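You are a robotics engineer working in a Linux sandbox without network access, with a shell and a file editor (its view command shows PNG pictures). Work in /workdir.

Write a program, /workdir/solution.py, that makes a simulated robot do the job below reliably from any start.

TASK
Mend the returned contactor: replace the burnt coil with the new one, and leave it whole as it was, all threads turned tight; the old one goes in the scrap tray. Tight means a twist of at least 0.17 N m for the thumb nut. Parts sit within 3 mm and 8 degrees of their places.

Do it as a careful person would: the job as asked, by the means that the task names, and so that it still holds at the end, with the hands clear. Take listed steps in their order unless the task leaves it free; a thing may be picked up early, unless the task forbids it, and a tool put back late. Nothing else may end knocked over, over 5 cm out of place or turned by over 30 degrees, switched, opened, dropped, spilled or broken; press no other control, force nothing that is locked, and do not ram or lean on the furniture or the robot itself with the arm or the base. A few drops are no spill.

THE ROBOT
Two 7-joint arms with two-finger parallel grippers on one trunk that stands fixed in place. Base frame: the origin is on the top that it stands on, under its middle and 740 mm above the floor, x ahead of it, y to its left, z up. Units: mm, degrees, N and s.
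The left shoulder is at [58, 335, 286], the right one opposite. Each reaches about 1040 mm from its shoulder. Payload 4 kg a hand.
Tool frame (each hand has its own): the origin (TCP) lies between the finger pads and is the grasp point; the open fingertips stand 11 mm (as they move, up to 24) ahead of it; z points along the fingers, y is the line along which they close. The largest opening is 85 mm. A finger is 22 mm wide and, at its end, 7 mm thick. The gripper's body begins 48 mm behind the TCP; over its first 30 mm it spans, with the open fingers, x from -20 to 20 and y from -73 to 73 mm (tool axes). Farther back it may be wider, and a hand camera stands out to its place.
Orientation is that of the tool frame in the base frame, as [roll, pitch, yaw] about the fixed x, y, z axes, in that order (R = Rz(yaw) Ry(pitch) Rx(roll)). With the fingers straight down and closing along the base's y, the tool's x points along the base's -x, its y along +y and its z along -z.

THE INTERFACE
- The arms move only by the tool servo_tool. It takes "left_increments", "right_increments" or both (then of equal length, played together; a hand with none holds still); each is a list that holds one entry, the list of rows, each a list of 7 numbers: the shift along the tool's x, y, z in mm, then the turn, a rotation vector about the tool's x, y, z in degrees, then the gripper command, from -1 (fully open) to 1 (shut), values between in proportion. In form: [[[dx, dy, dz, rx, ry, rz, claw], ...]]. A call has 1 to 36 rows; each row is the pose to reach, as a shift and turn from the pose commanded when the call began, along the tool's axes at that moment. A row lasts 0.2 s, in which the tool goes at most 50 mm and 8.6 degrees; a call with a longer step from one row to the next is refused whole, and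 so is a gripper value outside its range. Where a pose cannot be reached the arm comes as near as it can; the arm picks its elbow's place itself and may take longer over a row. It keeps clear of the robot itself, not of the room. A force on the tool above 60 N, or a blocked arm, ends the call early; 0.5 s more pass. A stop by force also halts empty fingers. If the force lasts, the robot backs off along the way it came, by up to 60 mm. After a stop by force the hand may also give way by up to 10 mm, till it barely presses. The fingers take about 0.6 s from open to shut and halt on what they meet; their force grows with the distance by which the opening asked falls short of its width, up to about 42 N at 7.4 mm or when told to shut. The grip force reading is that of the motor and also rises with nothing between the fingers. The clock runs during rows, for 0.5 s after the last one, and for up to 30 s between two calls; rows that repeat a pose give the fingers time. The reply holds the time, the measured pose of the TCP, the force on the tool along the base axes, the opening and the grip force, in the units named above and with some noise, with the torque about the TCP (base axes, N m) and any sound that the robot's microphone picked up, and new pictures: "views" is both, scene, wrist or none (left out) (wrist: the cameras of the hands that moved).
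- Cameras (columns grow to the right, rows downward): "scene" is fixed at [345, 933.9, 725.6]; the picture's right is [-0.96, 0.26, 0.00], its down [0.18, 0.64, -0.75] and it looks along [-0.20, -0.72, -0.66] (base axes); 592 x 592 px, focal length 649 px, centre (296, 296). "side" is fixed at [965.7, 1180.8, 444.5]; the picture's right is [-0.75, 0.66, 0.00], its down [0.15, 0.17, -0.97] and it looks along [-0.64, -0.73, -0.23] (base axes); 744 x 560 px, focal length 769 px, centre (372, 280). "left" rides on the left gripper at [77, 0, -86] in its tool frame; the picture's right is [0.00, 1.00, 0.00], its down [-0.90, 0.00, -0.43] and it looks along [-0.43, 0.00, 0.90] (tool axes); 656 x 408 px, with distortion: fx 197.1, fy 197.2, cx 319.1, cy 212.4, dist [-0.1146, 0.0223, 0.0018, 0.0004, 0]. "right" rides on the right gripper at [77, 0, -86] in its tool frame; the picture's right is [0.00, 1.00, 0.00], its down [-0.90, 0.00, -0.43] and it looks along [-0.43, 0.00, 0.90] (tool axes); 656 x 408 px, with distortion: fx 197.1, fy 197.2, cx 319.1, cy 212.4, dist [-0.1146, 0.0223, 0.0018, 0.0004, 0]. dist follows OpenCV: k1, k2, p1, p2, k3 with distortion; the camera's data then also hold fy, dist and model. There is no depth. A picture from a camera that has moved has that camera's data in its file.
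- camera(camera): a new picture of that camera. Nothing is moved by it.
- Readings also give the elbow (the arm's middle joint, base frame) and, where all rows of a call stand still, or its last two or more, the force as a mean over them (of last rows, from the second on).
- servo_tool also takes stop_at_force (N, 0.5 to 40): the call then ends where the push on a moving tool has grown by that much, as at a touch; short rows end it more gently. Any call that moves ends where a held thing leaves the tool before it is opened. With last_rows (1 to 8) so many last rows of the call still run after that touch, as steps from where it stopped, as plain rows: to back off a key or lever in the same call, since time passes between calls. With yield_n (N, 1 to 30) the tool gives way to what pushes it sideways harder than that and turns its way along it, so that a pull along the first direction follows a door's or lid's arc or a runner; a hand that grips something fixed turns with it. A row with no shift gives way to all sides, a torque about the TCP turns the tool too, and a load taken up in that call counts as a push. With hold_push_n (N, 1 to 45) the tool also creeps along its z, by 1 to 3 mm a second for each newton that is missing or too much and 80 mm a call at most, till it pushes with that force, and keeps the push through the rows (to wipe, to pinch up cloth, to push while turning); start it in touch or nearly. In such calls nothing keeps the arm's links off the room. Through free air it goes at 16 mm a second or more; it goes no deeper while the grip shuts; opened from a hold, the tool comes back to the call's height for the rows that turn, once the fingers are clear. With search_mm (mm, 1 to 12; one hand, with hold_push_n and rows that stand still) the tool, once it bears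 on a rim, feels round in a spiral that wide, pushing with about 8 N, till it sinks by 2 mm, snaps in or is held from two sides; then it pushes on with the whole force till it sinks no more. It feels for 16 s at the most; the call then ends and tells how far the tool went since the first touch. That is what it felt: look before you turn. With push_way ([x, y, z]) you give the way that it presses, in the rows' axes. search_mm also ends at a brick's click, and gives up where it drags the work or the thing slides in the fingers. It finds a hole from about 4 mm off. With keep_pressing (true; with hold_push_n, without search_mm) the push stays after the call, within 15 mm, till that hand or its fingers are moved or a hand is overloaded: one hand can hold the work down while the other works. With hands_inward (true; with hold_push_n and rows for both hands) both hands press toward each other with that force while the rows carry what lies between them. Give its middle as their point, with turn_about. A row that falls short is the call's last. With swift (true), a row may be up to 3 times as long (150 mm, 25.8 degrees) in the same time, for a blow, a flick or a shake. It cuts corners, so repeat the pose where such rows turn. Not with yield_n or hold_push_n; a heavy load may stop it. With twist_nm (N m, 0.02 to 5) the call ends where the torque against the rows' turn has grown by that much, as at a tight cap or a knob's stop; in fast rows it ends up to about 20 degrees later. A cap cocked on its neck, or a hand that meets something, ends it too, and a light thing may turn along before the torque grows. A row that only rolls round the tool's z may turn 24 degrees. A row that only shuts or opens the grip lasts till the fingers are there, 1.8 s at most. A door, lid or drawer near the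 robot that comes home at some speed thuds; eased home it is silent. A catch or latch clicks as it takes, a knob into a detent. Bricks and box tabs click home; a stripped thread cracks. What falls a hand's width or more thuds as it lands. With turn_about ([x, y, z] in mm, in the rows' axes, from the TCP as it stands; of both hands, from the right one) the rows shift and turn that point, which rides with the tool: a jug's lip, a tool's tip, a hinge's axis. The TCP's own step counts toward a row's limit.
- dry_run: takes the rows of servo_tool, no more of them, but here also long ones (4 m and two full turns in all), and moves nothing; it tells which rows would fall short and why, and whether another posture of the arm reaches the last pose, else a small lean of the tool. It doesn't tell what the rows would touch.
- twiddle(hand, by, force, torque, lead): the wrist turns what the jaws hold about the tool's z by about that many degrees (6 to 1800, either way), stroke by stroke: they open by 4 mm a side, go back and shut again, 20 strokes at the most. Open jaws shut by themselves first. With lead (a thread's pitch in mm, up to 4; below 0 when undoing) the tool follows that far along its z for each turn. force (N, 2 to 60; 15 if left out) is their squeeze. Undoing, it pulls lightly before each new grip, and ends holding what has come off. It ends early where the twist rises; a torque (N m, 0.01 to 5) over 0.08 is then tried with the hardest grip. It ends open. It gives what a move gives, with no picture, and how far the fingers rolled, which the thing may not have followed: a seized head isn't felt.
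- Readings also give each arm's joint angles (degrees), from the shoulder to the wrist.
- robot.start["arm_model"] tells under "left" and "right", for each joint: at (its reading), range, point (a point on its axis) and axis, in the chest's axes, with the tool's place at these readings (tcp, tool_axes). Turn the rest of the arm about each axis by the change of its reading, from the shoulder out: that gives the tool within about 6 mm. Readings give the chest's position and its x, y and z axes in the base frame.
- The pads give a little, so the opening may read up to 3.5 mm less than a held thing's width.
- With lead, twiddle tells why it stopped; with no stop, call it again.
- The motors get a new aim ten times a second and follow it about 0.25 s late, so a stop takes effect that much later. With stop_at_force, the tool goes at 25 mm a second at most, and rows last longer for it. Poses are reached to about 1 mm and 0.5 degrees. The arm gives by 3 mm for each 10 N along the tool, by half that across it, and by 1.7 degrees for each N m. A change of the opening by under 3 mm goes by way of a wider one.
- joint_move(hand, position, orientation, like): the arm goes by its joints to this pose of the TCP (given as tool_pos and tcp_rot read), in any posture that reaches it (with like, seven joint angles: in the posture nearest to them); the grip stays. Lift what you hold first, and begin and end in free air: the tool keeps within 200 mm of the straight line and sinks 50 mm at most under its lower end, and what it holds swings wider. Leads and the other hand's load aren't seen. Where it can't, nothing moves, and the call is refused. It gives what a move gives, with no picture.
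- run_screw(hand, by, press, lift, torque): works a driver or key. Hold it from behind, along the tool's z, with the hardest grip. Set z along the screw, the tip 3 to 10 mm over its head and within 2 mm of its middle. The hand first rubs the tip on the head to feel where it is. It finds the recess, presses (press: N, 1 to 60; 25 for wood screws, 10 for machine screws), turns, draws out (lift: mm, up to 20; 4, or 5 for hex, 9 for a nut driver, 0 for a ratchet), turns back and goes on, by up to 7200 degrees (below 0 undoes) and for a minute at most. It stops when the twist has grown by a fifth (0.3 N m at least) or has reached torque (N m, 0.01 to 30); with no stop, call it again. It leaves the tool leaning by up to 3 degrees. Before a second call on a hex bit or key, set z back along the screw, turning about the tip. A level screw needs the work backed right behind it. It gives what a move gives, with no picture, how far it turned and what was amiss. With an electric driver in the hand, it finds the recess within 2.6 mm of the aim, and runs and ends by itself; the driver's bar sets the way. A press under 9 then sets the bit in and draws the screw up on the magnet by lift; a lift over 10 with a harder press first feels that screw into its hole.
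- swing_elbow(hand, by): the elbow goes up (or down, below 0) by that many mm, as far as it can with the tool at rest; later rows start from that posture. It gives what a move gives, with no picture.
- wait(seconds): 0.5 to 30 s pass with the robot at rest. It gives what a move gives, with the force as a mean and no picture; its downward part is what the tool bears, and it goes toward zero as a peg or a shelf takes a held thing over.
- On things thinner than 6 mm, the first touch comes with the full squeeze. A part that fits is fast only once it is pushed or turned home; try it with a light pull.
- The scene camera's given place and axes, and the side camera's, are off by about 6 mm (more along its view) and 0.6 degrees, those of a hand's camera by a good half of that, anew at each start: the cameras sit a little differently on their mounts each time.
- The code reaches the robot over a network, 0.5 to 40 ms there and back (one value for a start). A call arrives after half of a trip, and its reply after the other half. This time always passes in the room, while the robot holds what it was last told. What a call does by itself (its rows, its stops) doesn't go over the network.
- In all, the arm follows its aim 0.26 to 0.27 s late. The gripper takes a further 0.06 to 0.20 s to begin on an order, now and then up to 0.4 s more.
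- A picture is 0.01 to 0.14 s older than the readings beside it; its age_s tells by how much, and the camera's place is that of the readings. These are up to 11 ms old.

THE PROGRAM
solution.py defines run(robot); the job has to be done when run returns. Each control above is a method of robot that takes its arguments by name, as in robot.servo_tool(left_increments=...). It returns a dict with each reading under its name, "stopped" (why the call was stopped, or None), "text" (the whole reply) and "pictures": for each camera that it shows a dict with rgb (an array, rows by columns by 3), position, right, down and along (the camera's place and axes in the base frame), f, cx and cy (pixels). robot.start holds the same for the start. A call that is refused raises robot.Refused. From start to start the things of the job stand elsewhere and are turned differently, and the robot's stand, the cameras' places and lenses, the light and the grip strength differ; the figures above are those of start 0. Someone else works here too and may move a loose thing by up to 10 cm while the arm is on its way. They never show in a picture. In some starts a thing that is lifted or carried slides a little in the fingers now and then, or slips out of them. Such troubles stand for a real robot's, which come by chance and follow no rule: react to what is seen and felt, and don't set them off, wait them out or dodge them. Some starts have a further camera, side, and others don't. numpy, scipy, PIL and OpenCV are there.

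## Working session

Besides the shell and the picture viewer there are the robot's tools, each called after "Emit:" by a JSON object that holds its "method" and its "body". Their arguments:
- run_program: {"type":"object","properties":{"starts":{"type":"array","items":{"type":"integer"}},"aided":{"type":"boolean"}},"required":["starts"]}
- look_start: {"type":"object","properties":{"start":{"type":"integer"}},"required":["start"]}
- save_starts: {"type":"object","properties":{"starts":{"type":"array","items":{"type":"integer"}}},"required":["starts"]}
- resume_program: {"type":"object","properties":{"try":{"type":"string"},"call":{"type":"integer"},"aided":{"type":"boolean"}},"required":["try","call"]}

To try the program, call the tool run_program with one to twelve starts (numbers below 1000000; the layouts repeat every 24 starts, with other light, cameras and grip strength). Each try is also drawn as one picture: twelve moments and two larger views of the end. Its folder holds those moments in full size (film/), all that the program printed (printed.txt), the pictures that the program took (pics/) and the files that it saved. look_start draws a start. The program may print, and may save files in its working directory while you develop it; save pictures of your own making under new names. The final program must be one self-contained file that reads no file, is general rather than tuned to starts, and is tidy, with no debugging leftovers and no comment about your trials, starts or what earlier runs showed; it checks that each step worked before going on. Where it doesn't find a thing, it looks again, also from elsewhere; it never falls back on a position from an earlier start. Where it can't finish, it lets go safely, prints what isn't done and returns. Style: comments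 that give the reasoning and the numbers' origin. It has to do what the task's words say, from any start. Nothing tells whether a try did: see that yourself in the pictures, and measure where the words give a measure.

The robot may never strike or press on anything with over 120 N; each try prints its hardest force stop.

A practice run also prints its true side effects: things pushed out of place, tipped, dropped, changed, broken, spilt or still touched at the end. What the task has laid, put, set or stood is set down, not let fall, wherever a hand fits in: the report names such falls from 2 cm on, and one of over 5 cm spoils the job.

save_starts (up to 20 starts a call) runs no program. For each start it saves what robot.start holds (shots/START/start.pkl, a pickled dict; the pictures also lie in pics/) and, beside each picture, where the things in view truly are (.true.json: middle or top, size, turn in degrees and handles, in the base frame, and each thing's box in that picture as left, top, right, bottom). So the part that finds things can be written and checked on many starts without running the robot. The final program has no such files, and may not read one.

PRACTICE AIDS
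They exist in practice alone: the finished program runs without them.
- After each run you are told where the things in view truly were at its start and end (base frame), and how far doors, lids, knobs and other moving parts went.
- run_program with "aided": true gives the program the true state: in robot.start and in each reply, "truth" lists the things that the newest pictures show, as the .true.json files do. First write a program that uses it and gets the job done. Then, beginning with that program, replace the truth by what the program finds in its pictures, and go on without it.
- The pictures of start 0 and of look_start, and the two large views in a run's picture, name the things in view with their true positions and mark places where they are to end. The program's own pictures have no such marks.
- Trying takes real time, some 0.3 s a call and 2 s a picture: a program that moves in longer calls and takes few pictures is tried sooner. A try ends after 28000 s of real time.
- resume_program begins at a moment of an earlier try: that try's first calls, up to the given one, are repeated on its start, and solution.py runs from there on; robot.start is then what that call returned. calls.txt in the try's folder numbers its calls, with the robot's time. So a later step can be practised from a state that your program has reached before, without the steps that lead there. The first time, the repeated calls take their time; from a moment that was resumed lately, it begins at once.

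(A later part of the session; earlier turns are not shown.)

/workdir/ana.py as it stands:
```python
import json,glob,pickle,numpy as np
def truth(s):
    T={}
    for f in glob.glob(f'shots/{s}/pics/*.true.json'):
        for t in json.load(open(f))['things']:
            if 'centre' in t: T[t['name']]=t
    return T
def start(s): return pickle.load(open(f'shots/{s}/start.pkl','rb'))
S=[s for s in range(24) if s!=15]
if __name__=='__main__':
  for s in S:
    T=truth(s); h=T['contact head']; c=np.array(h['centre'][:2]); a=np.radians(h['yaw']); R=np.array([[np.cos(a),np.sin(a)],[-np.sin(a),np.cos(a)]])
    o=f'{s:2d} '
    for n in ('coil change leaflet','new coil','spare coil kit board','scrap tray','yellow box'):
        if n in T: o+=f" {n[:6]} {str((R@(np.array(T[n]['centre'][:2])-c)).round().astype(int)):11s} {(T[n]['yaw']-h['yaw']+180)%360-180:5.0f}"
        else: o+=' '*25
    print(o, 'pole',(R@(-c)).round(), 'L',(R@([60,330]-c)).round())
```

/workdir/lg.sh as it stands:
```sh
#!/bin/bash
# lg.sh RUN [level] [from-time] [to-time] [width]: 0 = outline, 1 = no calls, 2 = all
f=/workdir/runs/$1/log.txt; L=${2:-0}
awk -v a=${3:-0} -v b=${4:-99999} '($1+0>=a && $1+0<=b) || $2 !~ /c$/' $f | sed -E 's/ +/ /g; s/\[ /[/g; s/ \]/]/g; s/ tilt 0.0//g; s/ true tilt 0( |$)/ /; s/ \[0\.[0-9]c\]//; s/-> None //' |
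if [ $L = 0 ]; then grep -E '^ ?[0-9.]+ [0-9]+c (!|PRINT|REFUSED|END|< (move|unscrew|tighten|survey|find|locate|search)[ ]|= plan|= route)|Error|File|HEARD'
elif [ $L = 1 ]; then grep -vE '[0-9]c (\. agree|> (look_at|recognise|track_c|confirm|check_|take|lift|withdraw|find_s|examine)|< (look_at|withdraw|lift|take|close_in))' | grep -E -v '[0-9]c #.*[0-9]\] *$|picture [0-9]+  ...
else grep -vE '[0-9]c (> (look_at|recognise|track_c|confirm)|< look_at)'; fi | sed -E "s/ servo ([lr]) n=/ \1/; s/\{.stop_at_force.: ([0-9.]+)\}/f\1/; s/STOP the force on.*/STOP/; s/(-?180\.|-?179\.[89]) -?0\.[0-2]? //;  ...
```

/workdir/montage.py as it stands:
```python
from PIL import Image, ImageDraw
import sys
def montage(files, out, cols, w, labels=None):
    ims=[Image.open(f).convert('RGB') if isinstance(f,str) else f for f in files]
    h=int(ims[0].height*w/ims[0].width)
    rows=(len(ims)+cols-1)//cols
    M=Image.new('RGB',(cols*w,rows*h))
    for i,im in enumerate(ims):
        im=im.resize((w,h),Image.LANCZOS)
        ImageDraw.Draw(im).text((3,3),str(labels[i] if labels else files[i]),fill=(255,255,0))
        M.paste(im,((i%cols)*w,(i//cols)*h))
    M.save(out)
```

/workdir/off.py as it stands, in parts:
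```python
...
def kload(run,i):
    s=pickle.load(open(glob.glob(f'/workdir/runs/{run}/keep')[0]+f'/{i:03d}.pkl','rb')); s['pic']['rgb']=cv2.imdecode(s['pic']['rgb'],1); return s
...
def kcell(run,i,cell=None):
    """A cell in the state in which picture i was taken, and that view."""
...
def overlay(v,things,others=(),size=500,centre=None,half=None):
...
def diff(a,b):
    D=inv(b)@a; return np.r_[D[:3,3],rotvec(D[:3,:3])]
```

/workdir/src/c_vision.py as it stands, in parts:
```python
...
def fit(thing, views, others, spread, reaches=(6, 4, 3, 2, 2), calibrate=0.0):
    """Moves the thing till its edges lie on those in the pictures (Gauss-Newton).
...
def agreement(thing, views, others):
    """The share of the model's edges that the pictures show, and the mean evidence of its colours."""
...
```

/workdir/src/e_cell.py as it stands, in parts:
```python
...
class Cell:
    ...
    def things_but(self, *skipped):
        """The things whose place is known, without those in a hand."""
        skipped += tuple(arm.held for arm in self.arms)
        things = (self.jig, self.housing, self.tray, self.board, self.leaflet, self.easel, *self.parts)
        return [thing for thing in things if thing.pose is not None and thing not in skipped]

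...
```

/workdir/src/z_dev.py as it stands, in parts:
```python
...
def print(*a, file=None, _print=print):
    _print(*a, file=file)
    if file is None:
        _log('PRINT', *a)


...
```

```bash
cd /workdir; ./lg.sh 027_start2 2 805 860 200 | head -70
```

```text
 805.2 133c #277 swing l n=0 {'by': 300} -> [219.8 -274.1 87.2] [179.7 -6.8 -59.8] F [-1. 0.6 -1.] T 0.04 w 44.9 33.8 q [6 72 52 -13] el12 SHORT 
 810.2 133c #278 l22 [-198.3 64.3 -100.4 -3.1 0.4 29.3] -> [61. -125.8 164.] [-179.6 -7.2 -89.7] F [0.7 -0.7 -1.3] T -0.01 w 44.9 33.9 q [-3 105 44 -2] el12 
 810.2 133c #279 picture 69 left
 813.0 133c #280 r10 [219. -0.5 -3.1 -0.2 0.4 -0.1] -> [59.3 -820.4 381.7] [-90.1] F [0.6 -0.3 0.1] T 0.06 w 85.3 0.0 q [6 61 94 2] el5 
 814.7 133c #281 l6 [49.4 0. 5.] -> [59.9 -176. 165.1] [-179.6 -7.2 -89.7] F [0.5 0. -1.] T -0.01 w 44.9 34.2 q [-3 95 48 -3] el14 
 814.7 134c #282 picture 70 left
 814.7 134c > check_hold(left, view70)
 814.7 134c . agree new coil e=0.60 c=0.38 q=0.79 at [58.8 -176.2 131.6] yaw 90.3 tilt 0.3
 814.7 134c . agree new coil e=0.60 c=0.38 q=0.79 at [58.8 -176.1 131.5] yaw 90.3 tilt 0.3
 814.7 134c < check_hold -> True new coil: c=[60.3 -176.2 147.] yaw 90.3 tilt 0.3 | err [0.3 -0.2 -1.] dyaw 0.3 hold [-4.1 1.3 33.4] [0.2 -0.4 -0.1]
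 814.7 134c . agree contactor e=0.64 c=0.72 q=1.00 at [59.9 -174.8 0.] yaw 90.2
 814.7 134c < track_contactor housing: c=[59.9 -175. 62.] yaw 90.0 | err [0.9 -0. 0.] dyaw -0.0
 815.8 134c #283 l1 [-0.4 -0.9 -0.6 -0.1 0.1 0.6] -> [61.4 -174.9 166.1] [-179.6 -7.3 -90.2] F [0.3 -0.2 -1.1] T 0.02 w 44.9 33.2 q [-3 95 48 -2] el15 
 820.5 134c #284 l17 [-10.8 0.5 83.5 -0.1 0. -0.1] f5 -> [62.3 -175.3 82.3] [-179.6 -7.3 -90.2] F [0.5 -0.5 -1.] T -0.01 w 44.9 33.6 q [-3 100 35 -3] el16 
 820.5 134c #285 picture 71 left
 820.5 134c > check_hold(left, view71)
 820.5 134c . agree new coil e=0.67 c=0.36 q=0.85 at [61.3 -175.2 49.1] yaw 89.8 tilt 0.5
 820.5 134c . agree new coil e=0.67 c=0.36 q=0.85 at [61.3 -175.1 49.1] yaw 89.8 tilt 0.5
 820.5 134c < check_hold -> True new coil: c=[62.7 -175.2 64.6] yaw 89.8 tilt 0.5 | err [-0.3 -0.2 -0.4] dyaw -0.2 hold [-4.4 1.3 32.9] [0. -0.7 -0.]
 820.5 134c . agree contactor e=0.63 c=0.74 q=1.00 at [59.9 -175. 0.] yaw 90.3
 820.5 134c < track_contactor housing: c=[59.6 -175.3 62.] yaw 90.4 | err [0.6 -0.3 0.] dyaw 0.4
 821.8 134c #286 l1 [0.2 0.6 0.6 -0.2 0.3 -0.4] -> [61.3 -175.5 81.5] [179.9 -7.8 -89.6] F [0.3 0.1 -1.5] T 0.01 w 44.9 33.8 q [-3 101 34 -3] el18 
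 826.9 134c #287 l22 [-3.6 0.1 25.8] f3 -> [61.6 -175.5 57.9] [179.9 -7.7 -89.6] F [0.2 -0.4 -0.6] T -0.02 w 44.9 33.9 q [-3 102 31 -3] el17 STOP stopped in row 22 (left hand): the force on the to 
 828.3 134c #288 l2 [0. 0. 0.] -> [61.6 -175.5 57.8] [179.9 -7.7 -89.6] F [-0.2 0.1 -0.9] T 0.01 w 67.1 0.1 q [-3 102 31 -3] el17 
 830.8 134c #289 l9 [14.3 0.2 -106.1] -> [59.7 -176.7 166.2] [179.9 -7.8 -89.6] F [0.6 1.2 -0.2] T 0.02 w 67.1 0.0 q [-5 95 48 -3] el21 
 830.8 134c > check_seat(new coil, left)
 830.8 134c #290 picture 72 left
 830.8 134c . agree contactor e=0.64 c=0.52 q=0.90 at [59.5 -175. 0.] yaw 90.7
 830.8 134c < track_contactor housing: c=[59.5 -175.3 62.] yaw 90.6 | err [0.5 -0.3 0.] dyaw 0.6
 830.8 134c . agree new coil e=0.75 c=0.32 q=0.91 at [59.9 -168.6 24.2] yaw 90.8 tilt 11.5
 830.8 134c ! check_seat Mishap the new coil does not sit right
 830.8 134c ! insert Mishap the new coil does not sit right
 830.8 134c ! move Mishap the new coil does not sit right
 830.8 134c PRINT Trying again: the new coil does not sit right.
 830.8 134c > withdraw()
 833.0 134c #291 wait l n=0 {'seconds': 1.5} -> [59.7 -176.7 166.1] [179.9 -7.7 -89.6] F [0. -0.1 -0.3] T 0.0 w 67.1 0.0 q [-5 95 48 -3] el21 
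 834.1 134c #292 l3 [0. 0. -30.] -> [60.5 -171.5 194.8] [179.9 -7.8 -89.6] F [-0.1 0.5 0.4] T 0.02 w 67.1 0.1 q [-5 94 52 -3] el17 
 835.7 134c #293 l4 [0. 0. -30.] -> [61.3 -168.5 223.8] [179.9 -7.8 -89.6] F [-0.7 0. -0.4] T -0.03 w 67.1 0.3 q [-6 91 56 -3] el14 
 835.7 134c < withdraw -> None
 835.7 134c > move(new coil, seat)
 835.7 134c > locate(new coil)
 835.7 134c > examine(new coil, [61. -175.3 40.5], list11)
 837.0 134c #294 l2 [0. 0. 0.] -> [61.3 -168.4 223.7] [179.9 -7.7 -89.6] F [0.3 -0.5 0.] T 0.01 w 85.1 0.1 q [-6 92 56 -3] el13 
 842.6 134c #295 l25 [-7.8 -0.8 109.3 10.2 -2.6 -149.3] -> [61.1 -174.8 115.4] [179.7 -0.3 59.9] F [0. 0. 0.] T 0.02 w 85.1 0.0 q [32 91 56 -130] el86 
 842.6 134c #296 picture 73 left
 848.5 134c #297 l26 [59.7 -34.6 -34.5 -0. 0. 147.9] -> [61. -105.7 150.2] [-179.6 0. -87.8] F [-0.2 0.5 0.2] T -0.01 w 85.1 0.0 q [-6 102 51 -6] el20 
 850.2 134c #298 l6 [-1. -0. 34.5 0. -0. 2.1] -> [60.7 -105. 114.7] [-179.6 0. -89.7] F [-0.3 -0.2 -0.7] T -0.02 w 85.1 0.0 q [-6 105 45 -5] el24 
 850.2 134c #299 picture 74 left
 857.2 134c #300 l32 [70. -0.1 0. 0. -0. 150.] -> [61.9 -173.9 114.6] [179.7 0. 120.1] F [0.7 -0.3 0.8] T 0.0 w 85.1 0.1 q [-42 89 59 122] el136 
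 857.2 134c #301 picture 75 left
 857.2 135c . agree new coil e=0.76 c=0.38 q=0.95 at [61. -175.7 24.8] yaw 90.9 tilt 2.0
 857.2 135c . agree new coil e=0.75 c=0.33 q=0.92 at [59.9 -175.5 55.7] yaw -89.6 tilt 179.2
 857.2 135c . agree new coil e=0.75 c=0.32 q=0.91 at [59.9 -175.5 55.7] yaw 90.8 tilt 177.7
 857.2 135c . agree new coil e=0.73 c=0.28 q=0.87 at [60.9 -175.8 24.6] yaw -89.3 tilt 1.7
 857.2 135c . agree new coil e=0.52 c=0.17 q=0.60 at [57.1 -178.1 51.4] yaw -179.9 tilt 169.2
 857.2 135c . agree new coil e=0.50 c=0.13 q=0.57 at [59.6 -172.8 20.8] yaw -0.1 tilt 10.9
 857.2 135c . agree new coil e=0.76 c=0.38 q=0.95 at [61.1 -175.7 24.8] yaw 90.9 tilt 2.0
 857.2 135c . agree new coil e=0.76 c=0.38 q=0.95 at [61.1 -175.7 24.8] yaw 90.9 tilt 2.0
 857.2 135c . agree new coil e=0.76 c=0.38 q=0.95 at [61.1 -175.7 24.8] yaw 90.9 tilt 2.0
 857.2 136c . agree new coil e=0.66 c=0.26 q=0.79 at [61.9 -184.6 27.9] yaw 90.3 tilt 17.6
 857.2 136c . agree new coil e=0.76 c=0.38 q=0.95 at [61.1 -175.7 24.8] yaw 90.9 tilt 2.0
 857.2 136c . agree new coil e=0.75 c=0.32 q=0.91 at [59.9 -175.5 55.7] yaw 90.8 tilt 177.6
 857.2 136c . agree new coil e=0.74 c=0.33 q=0.91 at [59.9 -175.5 55.8] yaw -89.3 tilt 178.9
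 857.2 136c . agree new coil e=0.73 c=0.28 q=0.87 at [60.9 -175.8 24.7] yaw -89.3 tilt 1.8
 857.2 136c . agree e=0.76 c=0.38 q=0.95 at [61.1 -175.7 24.8] yaw 90.9 tilt 2.0
 857.2 136c . agree e=0.75 c=0.32 q=0.91 at [59.9 -175.5 55.7] yaw 90.8 tilt 177.6
 857.2 136c . agree e=0.74 c=0.33 q=0.91 at [59.9 -175.5 55.8] yaw -89.3 tilt 178.9
 857.2 136c . agree e=0.73 c=0.28 q=0.87 at [60.9 -175.8 24.7] yaw -89.3 tilt 1.8
 857.2 136c < recognise -> [[61.1 -175.7 24.8] yaw 90.9 tilt 2.0, 0.98] [1.6c]
 857.2 136c < examine -> True new coil: c=[62. -175.6 40.3] yaw 90.9 tilt 2.0 | err [-0. 0.4 -0.7] dyaw 0.9 [1.8c]
```

```bash
cd /workdir; ./lg.sh 027_start5 2 535 580 200 | head -50
```

```text
 539.7 31c #233 l33 [396.5 -227.1 -430.8 22.8 17.1 146.4] -> [-12. 119.7 270.7] [-179.6 -12.1 -57.] F [0.6 -0.3 -1.8] T -0.02 w 44.9 38.7 q [4 126 64 -75] el13 
 545.7 31c #234 l27 [-56.3 28. 167.2 12.2 -30.3 94.] -> [-44.5 123.2 94.2] [179.7 27.8 -150.4] F [-0.5 -0.2 -0.9] T -0.01 w 44.9 38.2 q [4 122 54 15] el3 
 545.7 31c #235 picture 50 left
 545.7 31c > check_hold(left, view50)
 545.7 31c . agree new coil e=0.70 c=0.56 q=0.98 at [-39.2 124.8 53.4] yaw -150.3 tilt 0.6
 545.7 31c . agree new coil e=0.70 c=0.56 q=0.98 at [-39.2 124.8 53.4] yaw -150.3 tilt 0.7
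 545.7 31c < check_hold -> True new coil: c=[-39.8 126.2 68.9] yaw -150.3 tilt 0.7 | err [1.2 1.2 -2.1] dyaw -0.3 true tilt 2 hold [14.3 -1.4 38.6] [0.1 -1.4 -0.]
 546.5 31c #236 l1 [0.1 -0.1 -0. -0. -0.8 -0.1] -> [-44.3 123. 94.9] [179.8 28.5 -150.3] F [0.1 1.2 -1.1] T -0.02 w 44.9 38.5 q [4 121 55 14] el3 
 549.1 31c #237 l10 [23.7 -0.3 43.2 0. 0. -0.1] f4 -> [-43.5 121.3 45.4] [179.8 28.5 -150.3] F [-0.4 -0.3 -0.2] T 0.01 w 44.9 38.8 q [5 122 46 14] el10 
 551.4 31c #238 l11 [5.4 0.3 9.5 0. 0. -0.1] f3 -> [-44.7 122.5 39.1] [179.8 28.6 -150.3] F [0.4 -0.7 0.3] T 0.01 w 44.9 38.4 q [5 122 45 13] el11 STOP stopped in row 9 (left hand): the force on the t
 552.5 31c #239 l2 [0. 0. 0.] -> [-44.7 122.5 39.1] [179.8 28.6 -150.3] F [-1. 0.6 -0.1] T 0.01 w 67.2 0.1 q [5 122 45 13] el11 
 554.1 31c #240 l5 [0. 0. -60.] -> [-69.3 108. 92.5] [179.9 28.5 -150.2] F [0.8 -0.3 -0.5] T 0.01 w 67.2 0.0 q [3 116 58 14] el4 
 554.1 31c #241 picture 51 left
 554.1 31c . agree new coil e=0.60 c=0.46 q=0.82 at [-42.1 122.1 0.] yaw -149.9
 554.1 31c < confirm -> 3.91 new coil: c=[-42.8 123.4 15.5] yaw -149.9 | err [-1.8 -0.6 -0.5] dyaw 0.1
 554.1 31c < set_down new coil: c=[-42.8 123.4 15.5] yaw -149.9 | err [-1.8 -0.6 -0.5] dyaw 0.1
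 554.1 31c = plan(new coil, seat, None) -> Step(Grasp(left at [0. -1.5 33.] y=[0. 1. 0.] z=[-0.1 0. -1.] w=45.0 o=67) -> [59.7 -175.5 25.] yaw 89.5 last=True) new coil: c=[-42.8 123.4 15.5] yaw -149.9
 554.1 31c > close_in(new coil, Grasp(left at [0. -1.5 33.] y=[0. 1. 0.] z=[-0.1 0. -1.] w=45.0 o=67))
 560.5 31c #242 l27 [-40.9 10.9 -11.4 -25.8 7.5 -144.6] -> [-48.1 132. 121.4] [-175.2 -6.8 -3.7] F [0.2 0.5 1.2] T 0.02 w 67.2 0.0 q [24 135 39 -114] el30 
 562.5 31c #243 l7 [-3.2 15.4 27.6 -0.7 -1.3 -33.8] -> [-49.1 119.2 91.6] [179.9 -7. 30.3] F [-0.5 0.1 0.2] T -0.02 w 67.2 0.1 q [32 137 32 -136] el58 
 562.5 31c #244 picture 52 left
 562.5 31c . agree new coil e=0.69 c=0.20 q=0.80 at [-40.4 123.3 0.] yaw -149.7
 562.5 31c < confirm -> 2.09 new coil: c=[-41.1 124.6 15.5] yaw -149.7 | err [-0.1 0.6 -0.5] dyaw 0.3
 563.3 31c #245 l1 [2.1 -0.2 0.3 0. -0. -0.2] -> [-47.8 120.8 92.7] [179.9 -6.9 30.3] F [-0.1 -0.8 0.7] T 0.01 w 67.2 0.1 q [32 137 32 -136] el52 
 566.2 31c #246 l13 [0.1 -0. 60.] f5 -> [-41.8 122.8 45.5] [179.7 -7. 30.3] F [-0.6 0.1 1.7] T -0.01 w 68.0 0.2 q [23 141 20 -128] el53 STOP stopped in row 12 (left hand): the force on the to 
 566.2 31c ! close_in Mishap the fingers met something beside the new coil
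 566.2 31c ! move Mishap the fingers met something beside the new coil
 566.2 31c PRINT Trying again: the fingers met something beside the new coil.
 566.2 31c > withdraw()
 568.2 31c #247 wait l n=0 {'seconds': 1.5} -> [-41.8 122.8 45.6] [179.8 -7. 30.3] F [-0.4 -0.5 1.3] T 0.0 w 68.0 1.0 q [23 141 20 -128] el53 
 569.6 31c #248 l4 [0. 0. -30.] -> [-44.7 122. 74.8] [179.9 -6.9 30.3] F [0.2 -1.1 -0.1] T 0.02 w 67.2 0.1 q [29 139 27 -132] el57 
 569.6 31c < withdraw -> None
 569.6 31c > move(new coil, seat)
 569.6 31c > locate(new coil)
 569.6 31c > examine(new coil, [-41.1 124.6 10.], list11)
 570.8 31c #249 l2 [0. 0. 0.] -> [-44.7 122. 74.7] [179.9 -6.9 30.3] F [-0.2 -0.6 0.2] T 0.01 w 85.2 0.0 q [29 139 27 -132] el60 
 572.3 32c #250 l5 [6. -0.9 -9.1 0.2 -7. 0.3] -> [-41.5 124.7 84.2] [30.2] F [-0.5 -0.8 -0.6] T 0.0 w 85.2 0.0 q [25 144 22 -124] el41 
 572.3 32c #251 picture 53 left
 578.0 32c #252 l24 [28.1 -15.8 -47.4 1. 0.4 144.8] -> [-25.3 153.2 131.7] [-179.3 0.8 -114.9] F [-0.1 0.1 -0.5] T -0.02 w 85.2 0.1 q [28 144 34 2] el8 
```

```bash
cd /workdir; cat > /tmp/a.py <<'E'
from off import *
c,v=kcell('027_start2',72); p=c.new_coil; seat=p.pose; o=c.things_but(p)
ims=[overlay(v,[p],o)]; print(agreement(p,[v],o))
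for sp,re in (((2,2,2,3,3,3),(6,4,3,2,2)),((2,2,2,3,3,3),(3,2,2)),((1,1,2,1,1,2),(4,3,2,2))):
    p.pose=seat; fit(p,[v],o,sp,re); print(diff(p.pose,seat),agreement(p,[v],o)); ims.append(overlay(v,[p],o))
c,v=kcell('027_start5',52); ims.append(Image.fromarray(v.rgb).crop((128,0,528,408)))
c,v=kcell('027_start5',53); ims.append(Image.fromarray(v.rgb).crop((128,0,528,408)))
montage(ims,'/workdir/pics/m.png',3,420,list('abcdef'))
for i in range(51,60):
    s=kload('027_start5',i); print(i,[(t['centre'],t['yaw'],t['tilt']) for t in s['truth'] if t['name']=='new coil'])
E
python3 /tmp/a.py
```

```text
(np.float64(0.7555280537230157), np.float64(0.24574468184923823))
[  6.7  -0.4  -0.8  -0.2 -11.5   0.4] (np.float64(0.749564265009147), np.float64(0.3115928775769412))
[ 0.2 -0.2 -0.5  0.1 -0.   0.4] (np.float64(0.773393294888428), np.float64(0.24843738429765044))
[ 0.1 -0.2 -0.5  0.1 -0.   0.4] (np.float64(0.7761319485028721), np.float64(0.25284872528962227))
51 [([-41.0, 124.0, 17.0], -150.0, 0)]
52 [([-41.0, 124.0, 17.0], -150.0, 0)]
53 [([5.0, 98.0, 17.0], -150.0, 0)]
54 [([5.0, 98.0, 17.0], -150.0, 0)]
55 [([5.0, 98.0, 17.0], -150.0, 0)]
56 [([5.0, 98.0, 17.0], -150.0, 0)]
57 [([5.0, 98.0, 17.0], -150.0, 0)]
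58 [([5.0, 98.0, 17.0], -150.0, 0)]
59 [([5.0, 98.0, 17.0], -150.0, 0)]
```

View /workdir/pics/m.png

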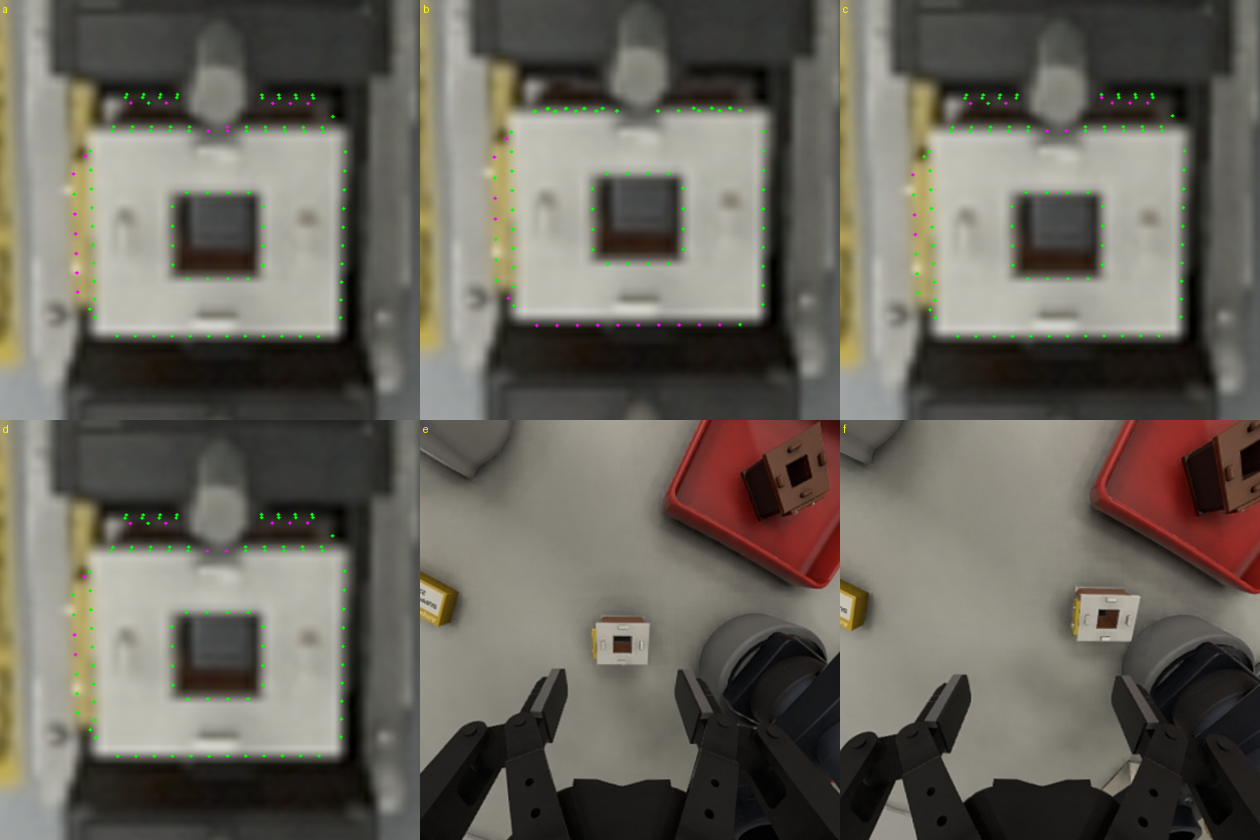

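```bash
cd /workdir; ./lg.sh 027_start5 2 580 800 170 | grep -E '#[0-9]+ (l|r|joint|swing)|route|PRINT' | cut -c1-170 | tail -48
```

```text
 729.7 57c #309 r6 [14.3 -0.6 -53.1] -> [6.9 101. 85.4] [-179.2 -15. -150.1] F [0.1 -0.4 -0.9] T 0.0 w 44.6 39.6 q [-98 97 90 61] el389 
 733.3 58c #311 swing r n=0 {'by': 300} -> [7.7 100.5 85.5] [-179.3 -15.1 -150.2] F [-0.6 0.5 -1.3] T -0.01 w 44.6 38.8 q [-20 98 51 118] el69 SHORT 
 735.0 58c #312 r6 [25.7 44.8 5.3 -0.6 -0.5 -0.2] -> [-38.7 125.9 85.8] [-180. -14.8 -150.] F [-0.5 0.1 -0.5] T 0.01 w 44.6 39.0 q [-21 94 52 113] el70 
 735.9 58c #314 r1 [-0.2 -0.1 -0. 0. 0.4 -0.] -> [-38.5 125.9 86.] [-180. -14.8 -150.] F [0.2 -0.2 -0.7] T 0.02 w 44.6 39.3 q [-21 94 52 113] el70 
 738.4 58c #315 r10 [-13.1 -0.1 47.6 0. 0.1 -0.] f4 -> [-36.9 125.3 37.1] [-180. -14.8 -149.9] F [-0.5 -0.5 -0.4] T 0.03 w 44.6 38.9 q [-20 96 45 114] el70 
 741.0 58c #316 r12 [-2.9 0.3 10.6 0. 0.1 0.] f3 -> [-36.5 125.8 31.4] [-179.8 -15.2 -150.] F [-0.1 -0.2 0.3] T 0.01 w 44.6 38.5 q [-20 95 45 114] el74 STOP stopped in ro
 742.3 58c #317 r2 [0. 0. 0.] -> [-36.5 125.8 31.3] [-179.8 -15.2 -150.] F [-0.2 -0.8 -0.8] T 0.0 w 67.2 0.1 q [-20 95 45 114] el74 
 743.9 58c #318 r5 [-0. 0. -60.] -> [-23.7 133.9 88.7] [-179.9 -15.2 -150.] F [0.8 0.5 0.] T 0.03 w 66.9 0.1 q [-21 92 54 114] el71 
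 745.5 58c #320 l2 [0. 0. 0.] -> [-107.2 386.6 219.8] [-179.7 0.1 30.1] F [0.4 0.5 -1.4] T -0.03 w 67.3 0.1 q [43 136 95 40] el460 
 747.6 58c #321 r35 [-93.7 -600.7 -325.1 -23.2 4.5 147.5] -> [-25.1 134.3 260.8] [-179.9 -15.2 -150.] F [0. 0.8 -0.5] T 0.01 w 67.1 0.1 q [-24 77 79 112] el59 SHORT 
 748.9 58c #322 swing r n=0 {'by': 300} -> [-24.8 134.4 260.4] [-179.9 -15.2 -150.] F [0.1 0.1 0.9] T 0.0 w 67.0 0.1 q [-8 78 80 118] el24 SHORT 
 749.7 58c #323 r31 [-188.5 -624. -174.1 -23.2 4.4 147.5] -> [-25.3 134.3 261.5] [-179.8 -15.2 -150.] F [0.6 0. 0.3] T 0.01 w 67.3 0.0 q [-8 78 80 118] el24 SHORT 
 750.5 58c #324 swing r n=0 {'by': 300} -> [-25.3 134.2 261.4] [-179.8 -15.2 -150.] F [0.5 -0.6 0.2] T 0.0 w 67.3 0.0 q [-8 78 80 118] el24 SHORT 
 751.3 58c #325 r31 [-237.5 -647.3 -185.2 -23.2 4.6 147.5] -> [-25.3 134.2 261.4] [-179.8 -15.2 -150.] F [-0.2 0.4 0.3] T 0.01 w 67.3 0.1 q [-8 78 80 118] el24 SHORT 
 752.2 58c #326 swing r n=0 {'by': 300} -> [-25.3 134.2 261.4] [-179.8 -15.2 -150.] F [-0.1 -0.2 -0.4] T -0.01 w 67.3 0.1 q [-8 78 80 118] el24 SHORT 
 753.0 58c #327 r31 [-249.5 -618.9 -188.5 -22.4 4.1 146.3] -> [-25.3 134.2 261.4] [-179.8 -15.2 -150.] F [0.2 -0.9 -0.7] T -0.02 w 67.3 0.1 q [-8 78 80 118] el24 SHORT 
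 753.8 58c #328 swing r n=0 {'by': 300} -> [-25.3 134.2 261.4] [-179.8 -15.2 -150.] F [0.1 -0.3 1.] T -0.01 w 67.3 0.1 q [-8 78 80 118] el24 SHORT 
 754.6 58c #329 r31 [-197.8 -598.2 -174.6 -22.4 4.1 146.3] -> [-25.3 134.2 261.4] [-179.8 -15.2 -150.] F [1. -0.6 -0.7] T -0.01 w 67.3 0.0 q [-8 78 80 118] el24 SHORT 
 755.4 58c #330 swing r n=0 {'by': 300} -> [-25.3 134.2 261.4] [-179.8 -15.2 -150.] F [0.3 1. 0.3] T 0.05 w 67.3 0.1 q [-8 78 80 118] el24 SHORT 
 756.3 58c #331 swing l n=0 {'by': 300} -> [-107.2 386.6 219.8] [-179.7 0.1 30.1] F [0.3 0.3 0.6] T -0.02 w 67.3 0.0 q [43 136 95 40] el460 SHORT 
 756.3 65c = route([-45.9 120.7 92.6] yaw 30.1 tilt 173.0) [6.5c]
 756.3 65c PRINT Trying again: the left arm has no free way.
 768.3 68c #333 r31 [-141.1 -601. -159.1 -23.2 4.6 147.5] -> [-25.3 134.2 261.4] [-179.8 -15.2 -150.] F [-0.8 0. -0.8] T 0.0 w 67.3 0.1 q [-8 78 80 118] el24 SHORT 
 769.1 68c #334 swing r n=0 {'by': 300} -> [-25.2 134.2 261.4] [-179.8 -15.2 -150.] F [-0.2 -0.4 0.] T -0.02 w 67.3 0.1 q [-8 78 80 118] el24 SHORT 
 769.9 68c #335 r31 [-189.2 -624.1 -172.1 -23.2 4.6 147.5] -> [-25.3 134.2 261.4] [-179.8 -15.2 -150.] F [0.5 0. -0.1] T 0.0 w 67.3 0.1 q [-8 78 80 118] el24 SHORT 
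 770.8 68c #336 swing r n=0 {'by': 300} -> [-25.3 134.2 261.4] [-179.8 -15.2 -150.] F [0. -0.1 -1.1] T 0.01 w 67.3 0.0 q [-8 78 80 118] el24 SHORT 
 771.5 68c #337 r31 [-237.5 -647.3 -185.2 -23.2 4.6 147.5] -> [-25.3 134.2 261.4] [-179.8 -15.2 -150.] F [-0.2 0.3 -0.4] T 0.0 w 67.3 0.0 q [-8 78 80 118] el24 SHORT 
 772.4 68c #338 swing r n=0 {'by': 300} -> [-25.3 134.2 261.4] [-179.8 -15.2 -150.] F [1.1 0.5 0.5] T 0.01 w 67.3 0.0 q [-8 78 80 118] el24 SHORT 
 773.1 68c #339 r31 [-249.5 -618.9 -188.5 -22.4 4.1 146.3] -> [-25.3 134.2 261.4] [-179.8 -15.2 -150.] F [0.2 0.1 -0.1] T -0.04 w 67.3 0.0 q [-8 78 80 118] el24 SHORT 
 774.0 68c #340 swing r n=0 {'by': 300} -> [-25.3 134.2 261.4] [-179.8 -15.2 -150.] F [-0.2 0.4 -0.1] T 0.0 w 67.3 0.1 q [-8 78 80 118] el24 SHORT 
 774.8 68c #341 r31 [-197.8 -598.2 -174.6 -22.4 4.1 146.3] -> [-25.3 134.2 261.4] [-179.8 -15.2 -150.] F [-0.2 -0.3 0.6] T 0.0 w 67.3 0.0 q [-8 78 80 118] el24 SHORT 
 775.6 68c #342 swing r n=0 {'by': 300} -> [-25.3 134.2 261.4] [-179.8 -15.2 -150.] F [-0.4 -0.1 -0.7] T 0.01 w 67.3 0.0 q [-8 78 80 118] el24 SHORT 
 776.5 68c #343 swing l n=0 {'by': 300} -> [-107.3 386.6 219.8] [-179.7 0.1 30.1] F [-0.7 0.1 0.2] T 0.03 w 67.3 0.1 q [43 136 95 40] el460 SHORT 
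 776.5 75c = route([-55.5 115.1 89.9] yaw -149.9 tilt 165.0) [6.9c]
 776.5 75c PRINT Trying again: the left arm has no free way.
 786.5 75c #345 r31 [-141.1 -601. -159.1 -23.2 4.6 147.5] -> [-25.3 134.2 261.4] [-179.8 -15.2 -150.] F [0. -0.1 -0.5] T -0.04 w 67.3 0.0 q [-8 78 80 118] el24 SHORT 
 787.3 75c #346 swing r n=0 {'by': 300} -> [-25.3 134.2 261.4] [-179.8 -15.2 -150.] F [-0.7 -0.6 -0.4] T -0.01 w 67.3 0.1 q [-8 78 80 118] el24 SHORT 
 788.1 75c #347 r31 [-189.3 -624.1 -172.2 -23.2 4.6 147.5] -> [-25.2 134.2 261.4] [-179.8 -15.2 -150.] F [0.2 1. -0.6] T 0.0 w 67.3 0.1 q [-8 78 80 118] el24 SHORT 
 789.0 75c #348 swing r n=0 {'by': 300} -> [-25.3 134.2 261.4] [-179.8 -15.2 -150.] F [-0.6 0. -1.2] T -0.01 w 67.3 0.0 q [-8 78 80 118] el24 SHORT 
 789.7 75c #349 r31 [-237.5 -647.3 -185.2 -23.2 4.6 147.5] -> [-25.3 134.2 261.4] [-179.8 -15.2 -150.] F [0.1 0. 0.] T 0.01 w 67.3 0.1 q [-8 78 80 118] el24 SHORT 
 790.6 75c #350 swing r n=0 {'by': 300} -> [-25.3 134.2 261.4] [-179.8 -15.2 -150.] F [0.2 0.2 0.8] T -0.01 w 67.3 0.1 q [-8 78 80 118] el24 SHORT 
 791.3 75c #351 r31 [-249.5 -618.9 -188.5 -22.4 4.1 146.3] -> [-25.3 134.2 261.4] [-179.8 -15.2 -150.] F [0.1 0.3 0.9] T 0.0 w 67.3 0.0 q [-8 78 80 118] el24 SHORT 
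 792.2 75c #352 swing r n=0 {'by': 300} -> [-25.3 134.2 261.4] [-179.8 -15.2 -150.] F [-0.8 -0.1 0.1] T 0.02 w 67.3 0.1 q [-8 78 80 118] el24 SHORT 
 793.0 75c #353 r31 [-197.8 -598.2 -174.6 -22.4 4.1 146.3] -> [-25.2 134.2 261.4] [-179.8 -15.2 -150.] F [-0.3 -0.2 -0.4] T 0.03 w 67.3 0.1 q [-8 78 80 118] el24 SHORT 
 793.8 75c #354 swing r n=0 {'by': 300} -> [-25.3 134.2 261.4] [-179.8 -15.2 -150.] F [-0.6 0.8 0.6] T 0.01 w 67.3 0.1 q [-8 78 80 118] el24 SHORT 
 794.6 75c #355 swing l n=0 {'by': 300} -> [-107.2 386.6 219.8] [-179.7 0.1 30.1] F [-0.4 0.1 -0.2] T 0.0 w 67.3 0.1 q [43 136 95 40] el460 SHORT 
 794.6 81c = route([-45.9 120.7 92.6] yaw 30.1 tilt 173.0) [5.6c]
 794.6 81c PRINT Trying again: the left arm has no free way.
```

```bash
cd /workdir; for s in 0 2 5 18 7 10; do echo "== $s: joint moves $(grep -c '#[0-9]* joint' runs/027_start$s/log.txt) refused $(grep -c REFUSED runs/027_start$s/log.txt) short $(grep -E 'servo.*SHORT' runs/027_start$s/log.txt | wc -l) drift>150: $(grep -oE ' el[0-9]+' runs/027_start$s/log.txt | tr -d ' el' | awk '$1>150' | wc -l) max $(grep -oE ' el[0-9]+' runs/027_start$s/log.txt | tr -d ' el' | sort -n | tail -1)"; done; grep -hE -B1 '#[0-9]+ joint|REFUSED' runs/027_start*/log.txt | sed -E 's/ +/ /g; s/\{.*like.: / /' | cut -c1-210 | head -24;  ./lg.sh 027_start5 2 570 732 170 | grep -E '#[0-9]+ (l|r|joint|swing)|route|PRINT' | cut -c1-160
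```

```text
== 0: joint moves 2 refused 0 short 0 drift>150: 48 max 279
== 2: joint moves 4 refused 0 short 1 drift>150: 27 max 298
== 5: joint moves 1 refused 0 short 36 drift>150: 53 max 461
== 18: joint moves 3 refused 0 short 1 drift>150: 55 max 481
== 7: joint moves 0 refused 0 short 0 drift>150: 83 max 384
== 10: joint moves 4 refused 0 short 29 drift>150: 143 max 292
 94.1 20c #35 servo l n=8 [ -66.2 -143.2 -2.3 -0. -0. -44.2] -> [-185. 753.4 380.8] [180. 0.1 120. ] F [ 0.8 -0.7 -0.4] T 0.01 w 85.2 0.1 q [46 62 97 15] el78 
 96.7 20c #36 joint l n=0  [-120.0, 24.8, 0.0, 61.3, 0.0, 93.9, -0.0]} -> [-185.2 753.1 381.3] [180. 0. 120.] F [0.3 0.4 0.4] T -0.01 w 85.2 0.1 q [ 3 61 94 1] el4 
--
 464.7 32c #176 servo l n=25 [ 288.2 -200.8 -232.8 -0. -0. -0. ] -> [-129.7 658.2 380.2] [179.9 0. 119.9] F [0.4 0.2 0.2] T 0.0 w 85.2 0.1 q [29 84 88 6] el25 
 466.6 32c #177 joint l n=0  [-120.0, 9.1, 0.0, 83.2, 0.0, 87.8, 0.0]} -> [-129.6 658.3 380.3] [179.9 -0.1 119.9] F [-0.3 0.2 0.3] T -0.03 w 85.2 0.0 q [ 6 84 88 1] el1 
--
 133.5 16c #105 servo l n=7 [ 18.9 74.7 7.8 -4.4 -5.4 -14. ] -> [328.3 598.3 379. ] [-179.7 0.1 44.9] F [-1.6 -0.3 0.3] T 0.01 w 85.2 0.0 q [-91 82 97 34] el183 
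 140.4 16c #106 joint l n=0  [-45.0, 9.1, 0.0, 83.1, 0.0, 87.8, -0.0]} -> [328.4 598. 379. ] [-179.8 0. 44.9] F [-0.7 -0.4 -0.6] T 0.01 w 85.2 0.0 q [-1 83 88 0] el8 
--
 154.4 16c #113 servo l n=19 [-380.1 -379.7 0.3 -0.2 -0.2 -90.1] -> [-209.6 598. 380.5] [179.8 0.1 135.2] F [-1.4 -1. 0.2] T 0.02 w 85.2 0.1 q [45 84 89 9] el39 
 156.9 16c #114 joint l n=0  [-135.0, 9.1, 0.0, 83.1, 0.0, 87.8, 0.0]} -> [-209.6 598.3 380.1] [179.9 0. 135.1] F [0.3 0. 0.1] T -0.03 w 85.2 0.0 q [ 4 83 88 1] el2 
--
 170.3 18c #119 servo l n=21 [-479.3 367. 0.7 0.1 -0.1 105.1] -> [389.5 520.8 381.5] [179.9 -0.1 30.3] F [-0.4 0. 0.4] T 0.01 w 85.2 0.2 q [-44 82 89 -9] el55 
 173.0 18c #120 joint l n=0  [-30.0, 9.1, 0.0, 83.1, 0.0, 87.8, -0.0]} -> [389.2 520.7 381.2] [179.8 -0.1 30.4] F [-0.2 -0.8 0. ] T 0.0 w 85.2 0.0 q [-1 83 88 0] el7 
--
 871.0 42c #439 servo l n=12 [ -3.6 -268.9 0.8 -0.1 -0. -45.2] -> [-39.8 696.7 379.9] [-179.8 -0.1 105. ] F [0.5 0.4 1. ] T 0.01 w 85.2 0.0 q [40 84 88 8] el35 
 873.3 42c #440 joint l n=0  [-105.0, 9.1, 0.0, 83.1, 0.0, 87.8, 0.0]} -> [-39.7 696.8 379.6] [-179.8 -0.2 105. ] F [0. 0.1 0.6] T -0.03 w 85.2 0.0 q [ 3 83 88 1] el4 
--
 45.6 9c #17 servo l n=23 [-174.3 115.5 -10. 0. 0. -142.3] -> [249.5 658.2 379.6] [179.8 0. 59.8] F [ 0.4 -0.7 -0.8] T 0.01 w 85.0 0.0 q [29 84 88 6] el24 
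 47.5 9c #18 joint l n=0  [-60.0, 9.1, 0.0, 83.1, 0.0, 87.8, -0.0]} -> [249.7 658.2 379.5] [179.8 0. 59.8] F [-0.2 -0.3 0. ] T -0.01 w 85.0 0.0 q [ 3 84 88 1] el6 
--
 449.6 28c #168 servo l n=25 [-143.8 199.1 -232.8 0. -0. 90. ] -> [249.9 658.5 379.5] [179.9 -0.2 60.1] F [0.3 0.2 0.1] T 0.02 w 85.0 0.1 q [36 84 88 7] el31 
 452.0 28c #169 joint l n=0  [-60.0, 9.1, 0.0, 83.1, 0.0, 87.8, 0.0]} -> [249.7 658.5 379.4] [179.9 -0.2 60.2] F [ 0. -0.3 -1.2] T 0.04 w 85.0 0.1 q [ 1 84 88 0] el7 
--
 570.8 31c #249 l2 [0. 0. 0.] -> [-44.7 122. 74.7] [179.9 -6.9 30.3] F [-0.2 -0.6 0.2] T 0.01 w 85.2 0.0 q [29 139 27 -132] el60 
 572.3 32c #250 l5 [6. -0.9 -9.1 0.2 -7. 0.3] -> [-41.5 124.7 84.2] [30.2] F [-0.5 -0.8 -0.6] T 0.0 w 85.2 0.0 q [25 144 22 -124] el41 
 578.0 32c #252 l24 [28.1 -15.8 -47.4 1. 0.4 144.8] -> [-25.3 153.2 131.7] [-179.3 0.8 -114.9] F [-0.1 0.1 -0.5] T -0.02 w 85.2 0.1 q [28 144 34 2] el8 
 581.5 32c #253 l15 [32.6 3.7 47. 0.1 0.9 95.2] -> [-42. 125.1 84.6] [150.2] F [-0.5 -0.7 0.3] T 0.03 w 85.2 0.0 q [3 143 20 97] el3 
 584.5 32c #255 l12 [0. -0. -0. 0. 0. 60.] -> [-41.8 124.6 84.8] [90.3] F [-0.2 0.2 -0.1] T 0.01 w 85.2 0.1 q [-12 143 20 143] el30 
 591.3 36c #257 l8 [0. 0. -135.] -> [-41.5 125. 219.2] [90.3] F [0. 0. -0.1] T -0.02 w 85.2 0.1 q [-18 128 56 156] el3 
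 595.9 37c #259 l20 [0. 0. -0. 0. -0. -120.] -> [-41.2 124.6 219.7] [-149.7] F [0.6 0. -0.9] T -0.03 w 85.2 0.0 q [-28 128 56 37] el12 
 602.1 38c #262 l22 [35. 187.8 122.5 0. -0. 90.] -> [-165.3 270.7 97.1] [120.2] F [-0.1 -0.2 -0.4] T -0.05 w 85.2 0.0 q [-37 140 27 48] el73 
 606.9 38c #264 l21 [14.6 -54.1 0. 0. 0. -144.] -> [-220.9 255. 96.9] [179.7 0.1 -95.8] F [0.2 -0.2 1.3] T 0.0 w 85.2 0.1 q [-6 132 28 -73] el17 
 608.8 38c #265 l7 [5. 13.1 0. 0. -0. -36.] -> [-234.4 251.5 97.6] [179.7 0.1 -59.9] F [0.3 0.2 0.5] T -0.01 w 85.2 0.0 q [-3 130 30 -107] el14 
 611.8 38c #267 l12 [18.2 -67.6 0. -0. 0. -60.] -> [-166.9 269.5 97.5] [-179.7 0. 0.] F [0.2 0.3 0.2] T 0.02 w 85.2 0.1 q [4 141 24 -161] el2 
 624.3 42c #269 l36 [296.7 186.1 6.9 0. -0. -90.] -> [132.6 83.5 88.9] [90.2] F [0.3 0. -0.2] T 0.02 w 85.2 0.1 q [28 139 26 -140] el49 
 628.1 43c #271 l16 [0. -0. -0. -0. 0. 90.] -> [130.8 84.3 89.9] [0.2] F [0. -0.8 0.] T -0.04 w 85.2 0.0 q [3 138 24 -72] el2 
 633.9 43c #273 l26 [13.9 48. -59.4 0. 0. 150.] -> [144.6 36.2 149.9] [-180. -0.3 -150.] F [0.5 0.4 0.5] T 0.01 w 85.2 0.0 q [-24 124 42 67] el43 
 637.5 43c #274 l15 [4.8 -19.4 59.5 -0. 0. 60.] -> [150.8 18.1 88.9] [-179.9 -0.3 150.] F [-0.1 0.1 0.] T -0.01 w 85.2 0.1 q [-30 126 33 111] el82 
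 647.7 47c #277 l25 [25.3 25. -59.4 0. 0. -142.5] -> [141.3 51.7 148.6] [-67.1] F [0.6 0. -0.7] T 0.0 w 85.2 0.1 q [-6 128 41 -8] el14 
 653.0 47c #278 l24 [-31.6 -3.9 59.4 0. -0. -127.5] -> [132.8 83.7 90.3] [60.] F [-0.1 0. -0.7] T 0.01 w 85.2 0.0 q [13 138 25 -123] el19 
 656.9 47c #280 l16 [-96.7 101.3 -0.] -> [172.3 -52. 89.4] [60.] F [0. 0.9 0.9] T 0.01 w 85.2 0.1 q [13 114 38 -123] el27 
 669.4 52c #282 l36 [539.3 -420.6 -129.5 -0. 0. -102.4] -> [74.6 623.5 219.8] [179.8 0.3 162.8] F [0.1 0. 0.] T 0.0 w 85.2 0.0 q [73 121 57 -62] el52 
 672.9 52c #283 l15 [174.6 -279.8 -0. 0. 0. -47.6] -> [-174.3 410.7 219.7] [-149.8] F [0.7 -0.2 1.] T 0.0 w 85.2 0.0 q [73 128 58 -72] el110 
 674.0 52c #285 swing l n=0 {'by': 300} -> [-174.4 410.8 219.8] [-149.8] F [-0.3 -0.1 0.3] T -0.01 w 85.2 0.2 q [71 128 57 -67] el83 SHORT 
 678.8 52c #286 l21 [-37.2 -43.3 -0.3 -0.2 -0.1 144.2] -> [-120. 390.5 220.3] [-179.7 0. 65.9] F [0.1 -0.6 -0.3] T -0.01 w 85.2 0.0 q [50 134 86 18] el395 
 680.7 52c #287 l7 [1.2 14.2 -0.1 -0. 0. 36.] -> [-107.2 386.6 219.8] [-179.7 0.1 30.] F [0.2 1.1 0.5] T 0.0 w 85.2 0.1 q [43 136 95 40] el460 
 687.0 53c #289 r21 [-500.5 -497.2 132.6 -0.1 -0. -146.3] -> [556.6 -317.3 247.] [56.4] F [-0.4 0.8 0.6] T -0.01 w 85.2 0.0 q [-39 79 75 38] el100 
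 692.3 53c #290 r20 [120.5 -706.2 132.2 -0.1 -0. -146.3] -> [35. 172. 115.] [-157.3] F [0.2 -0.3 0.2] T -0.01 w 85.2 0.0 q [-62 90 68 70] el205 
 694.2 53c #291 r7 [38.2 12.5 26. -0. -0. -7.3] -> [-5.5 170.2 90.7] [-149.8] F [0.3 -0.1 0.3] T 0.03 w 85.2 0.1 q [-61 90 66 72] el210 
 695.4 53c #293 swing r n=0 {'by': 300} -> [-5.5 170.3 90.8] [-149.8] F [-0.3 0.3 -0.5] T -0.03 w 85.2 0.0 q [-53 90 61 76] el181 SHORT 
 700.8 53c #294 r20 [-0.2 -0.2 0.2 0.1 0. 142.6] -> [-5.8 169.6 90.6] [-179.7 0.2 67.3] F [-0.1 0.1 0.3] T 0.02 w 85.2 0.0 q [-52 91 60 -66] el176 
 703.5 53c #295 r11 [0. 0.1 0.1 0. -0. 67.6] -> [-4.9 170.2 90.9] [0.] F [-0.5 -1.2 0.5] T -0.01 w 85.2 0.0 q [-51 91 60 -133] el173 
 704.4 53c #297 swing r n=0 {'by': 300} -> [-4.9 170. 90.7] [0.] F [1. 0.4 0.1] T -0.02 w 85.2 0.1 q [-51 91 60 -132] el171 SHORT 
 706.6 53c #298 r12 [-0.2 -0.2 0.2 -0. 0.1 60.] -> [-6.1 169.7 90.5] [-41.5] F [-0.1 -0.5 0.3] T 0.02 w 85.2 0.0 q [-54 91 61 -176] el181 SHORT 
 707.4 53c #299 swing r n=0 {'by': 300} -> [-5.9 169.7 90.6] [-41.4] F [0.7 -1. 0.6] T -0.01 w 85.2 0.1 q [-54 91 61 -176] el183 SHORT 
 713.0 57c #300 r2 [0. 0. 0.] -> [-5.9 169.7 90.5] [-41.4] F [0.5 -0.2 -0.2] T -0.01 w 67.3 0.0 q [-54 91 61 -176] el182 
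 713.9 57c #301 swing r n=0 {'by': 300} -> [-5.9 169.7 90.6] [-41.4] F [0.2 -0.1 0.1] T 0.01 w 67.3 0.1 q [-54 91 61 -176] el182 SHORT 
 718.9 57c #302 r22 [35.8 16.5 1.3 -0.4 -11.8 -146.8] -> [10.4 133.7 89.5] [-171.6 2.6 106.1] F [-0.3 -0.4 -0.3] T -0.01 w 67.3 0.1 q [-80 94 76 -36] el301 
 722.8 57c #303 r17 [-27.8 3.1 1.8 5.9 4.3 -105.] -> [21.2 108.6 88.1] [-179.1 -15.3 -149.3] F [0.2 0.4 -1.6] T 0.03 w 67.3 0.0 q [-98 95 92 65] el383 
 723.6 57c #305 r1 [-0.6 0.2 -0.2 -0.2 0. 0.8] -> [21. 108.6 87.9] [-179. -15.3 -150.2] F [-0.7 0.1 -0.6] T 0.02 w 67.3 0.1 q [-98 95 91 64] el384 
 726.6 57c #306 r12 [0.1 0. 59.9 -0.1 -0.1 -0.] f5 -> [7.5 99.9 30.9] [-179.2 -15. -150.1] F [0.2 0.2 -0.2] T 0.03 w 67.3 0.1 q [-93 99 86 62] el391 
 728.0 57c #308 r2 [0. 0. 0.] -> [7.6 99.9 31.] [-179.2 -14.9 -150.1] F [-0.6 -0.2 -0.2] T 0.03 w 44.6 38.5 q [-93 99 86 62] el392 
 729.7 57c #309 r6 [14.3 -0.6 -53.1] -> [6.9 101. 85.4] [-179.2 -15. -150.1] F [0.1 -0.4 -0.9] T 0.0 w 44.6 39.6 q [-98 97 90 61] el389 
```

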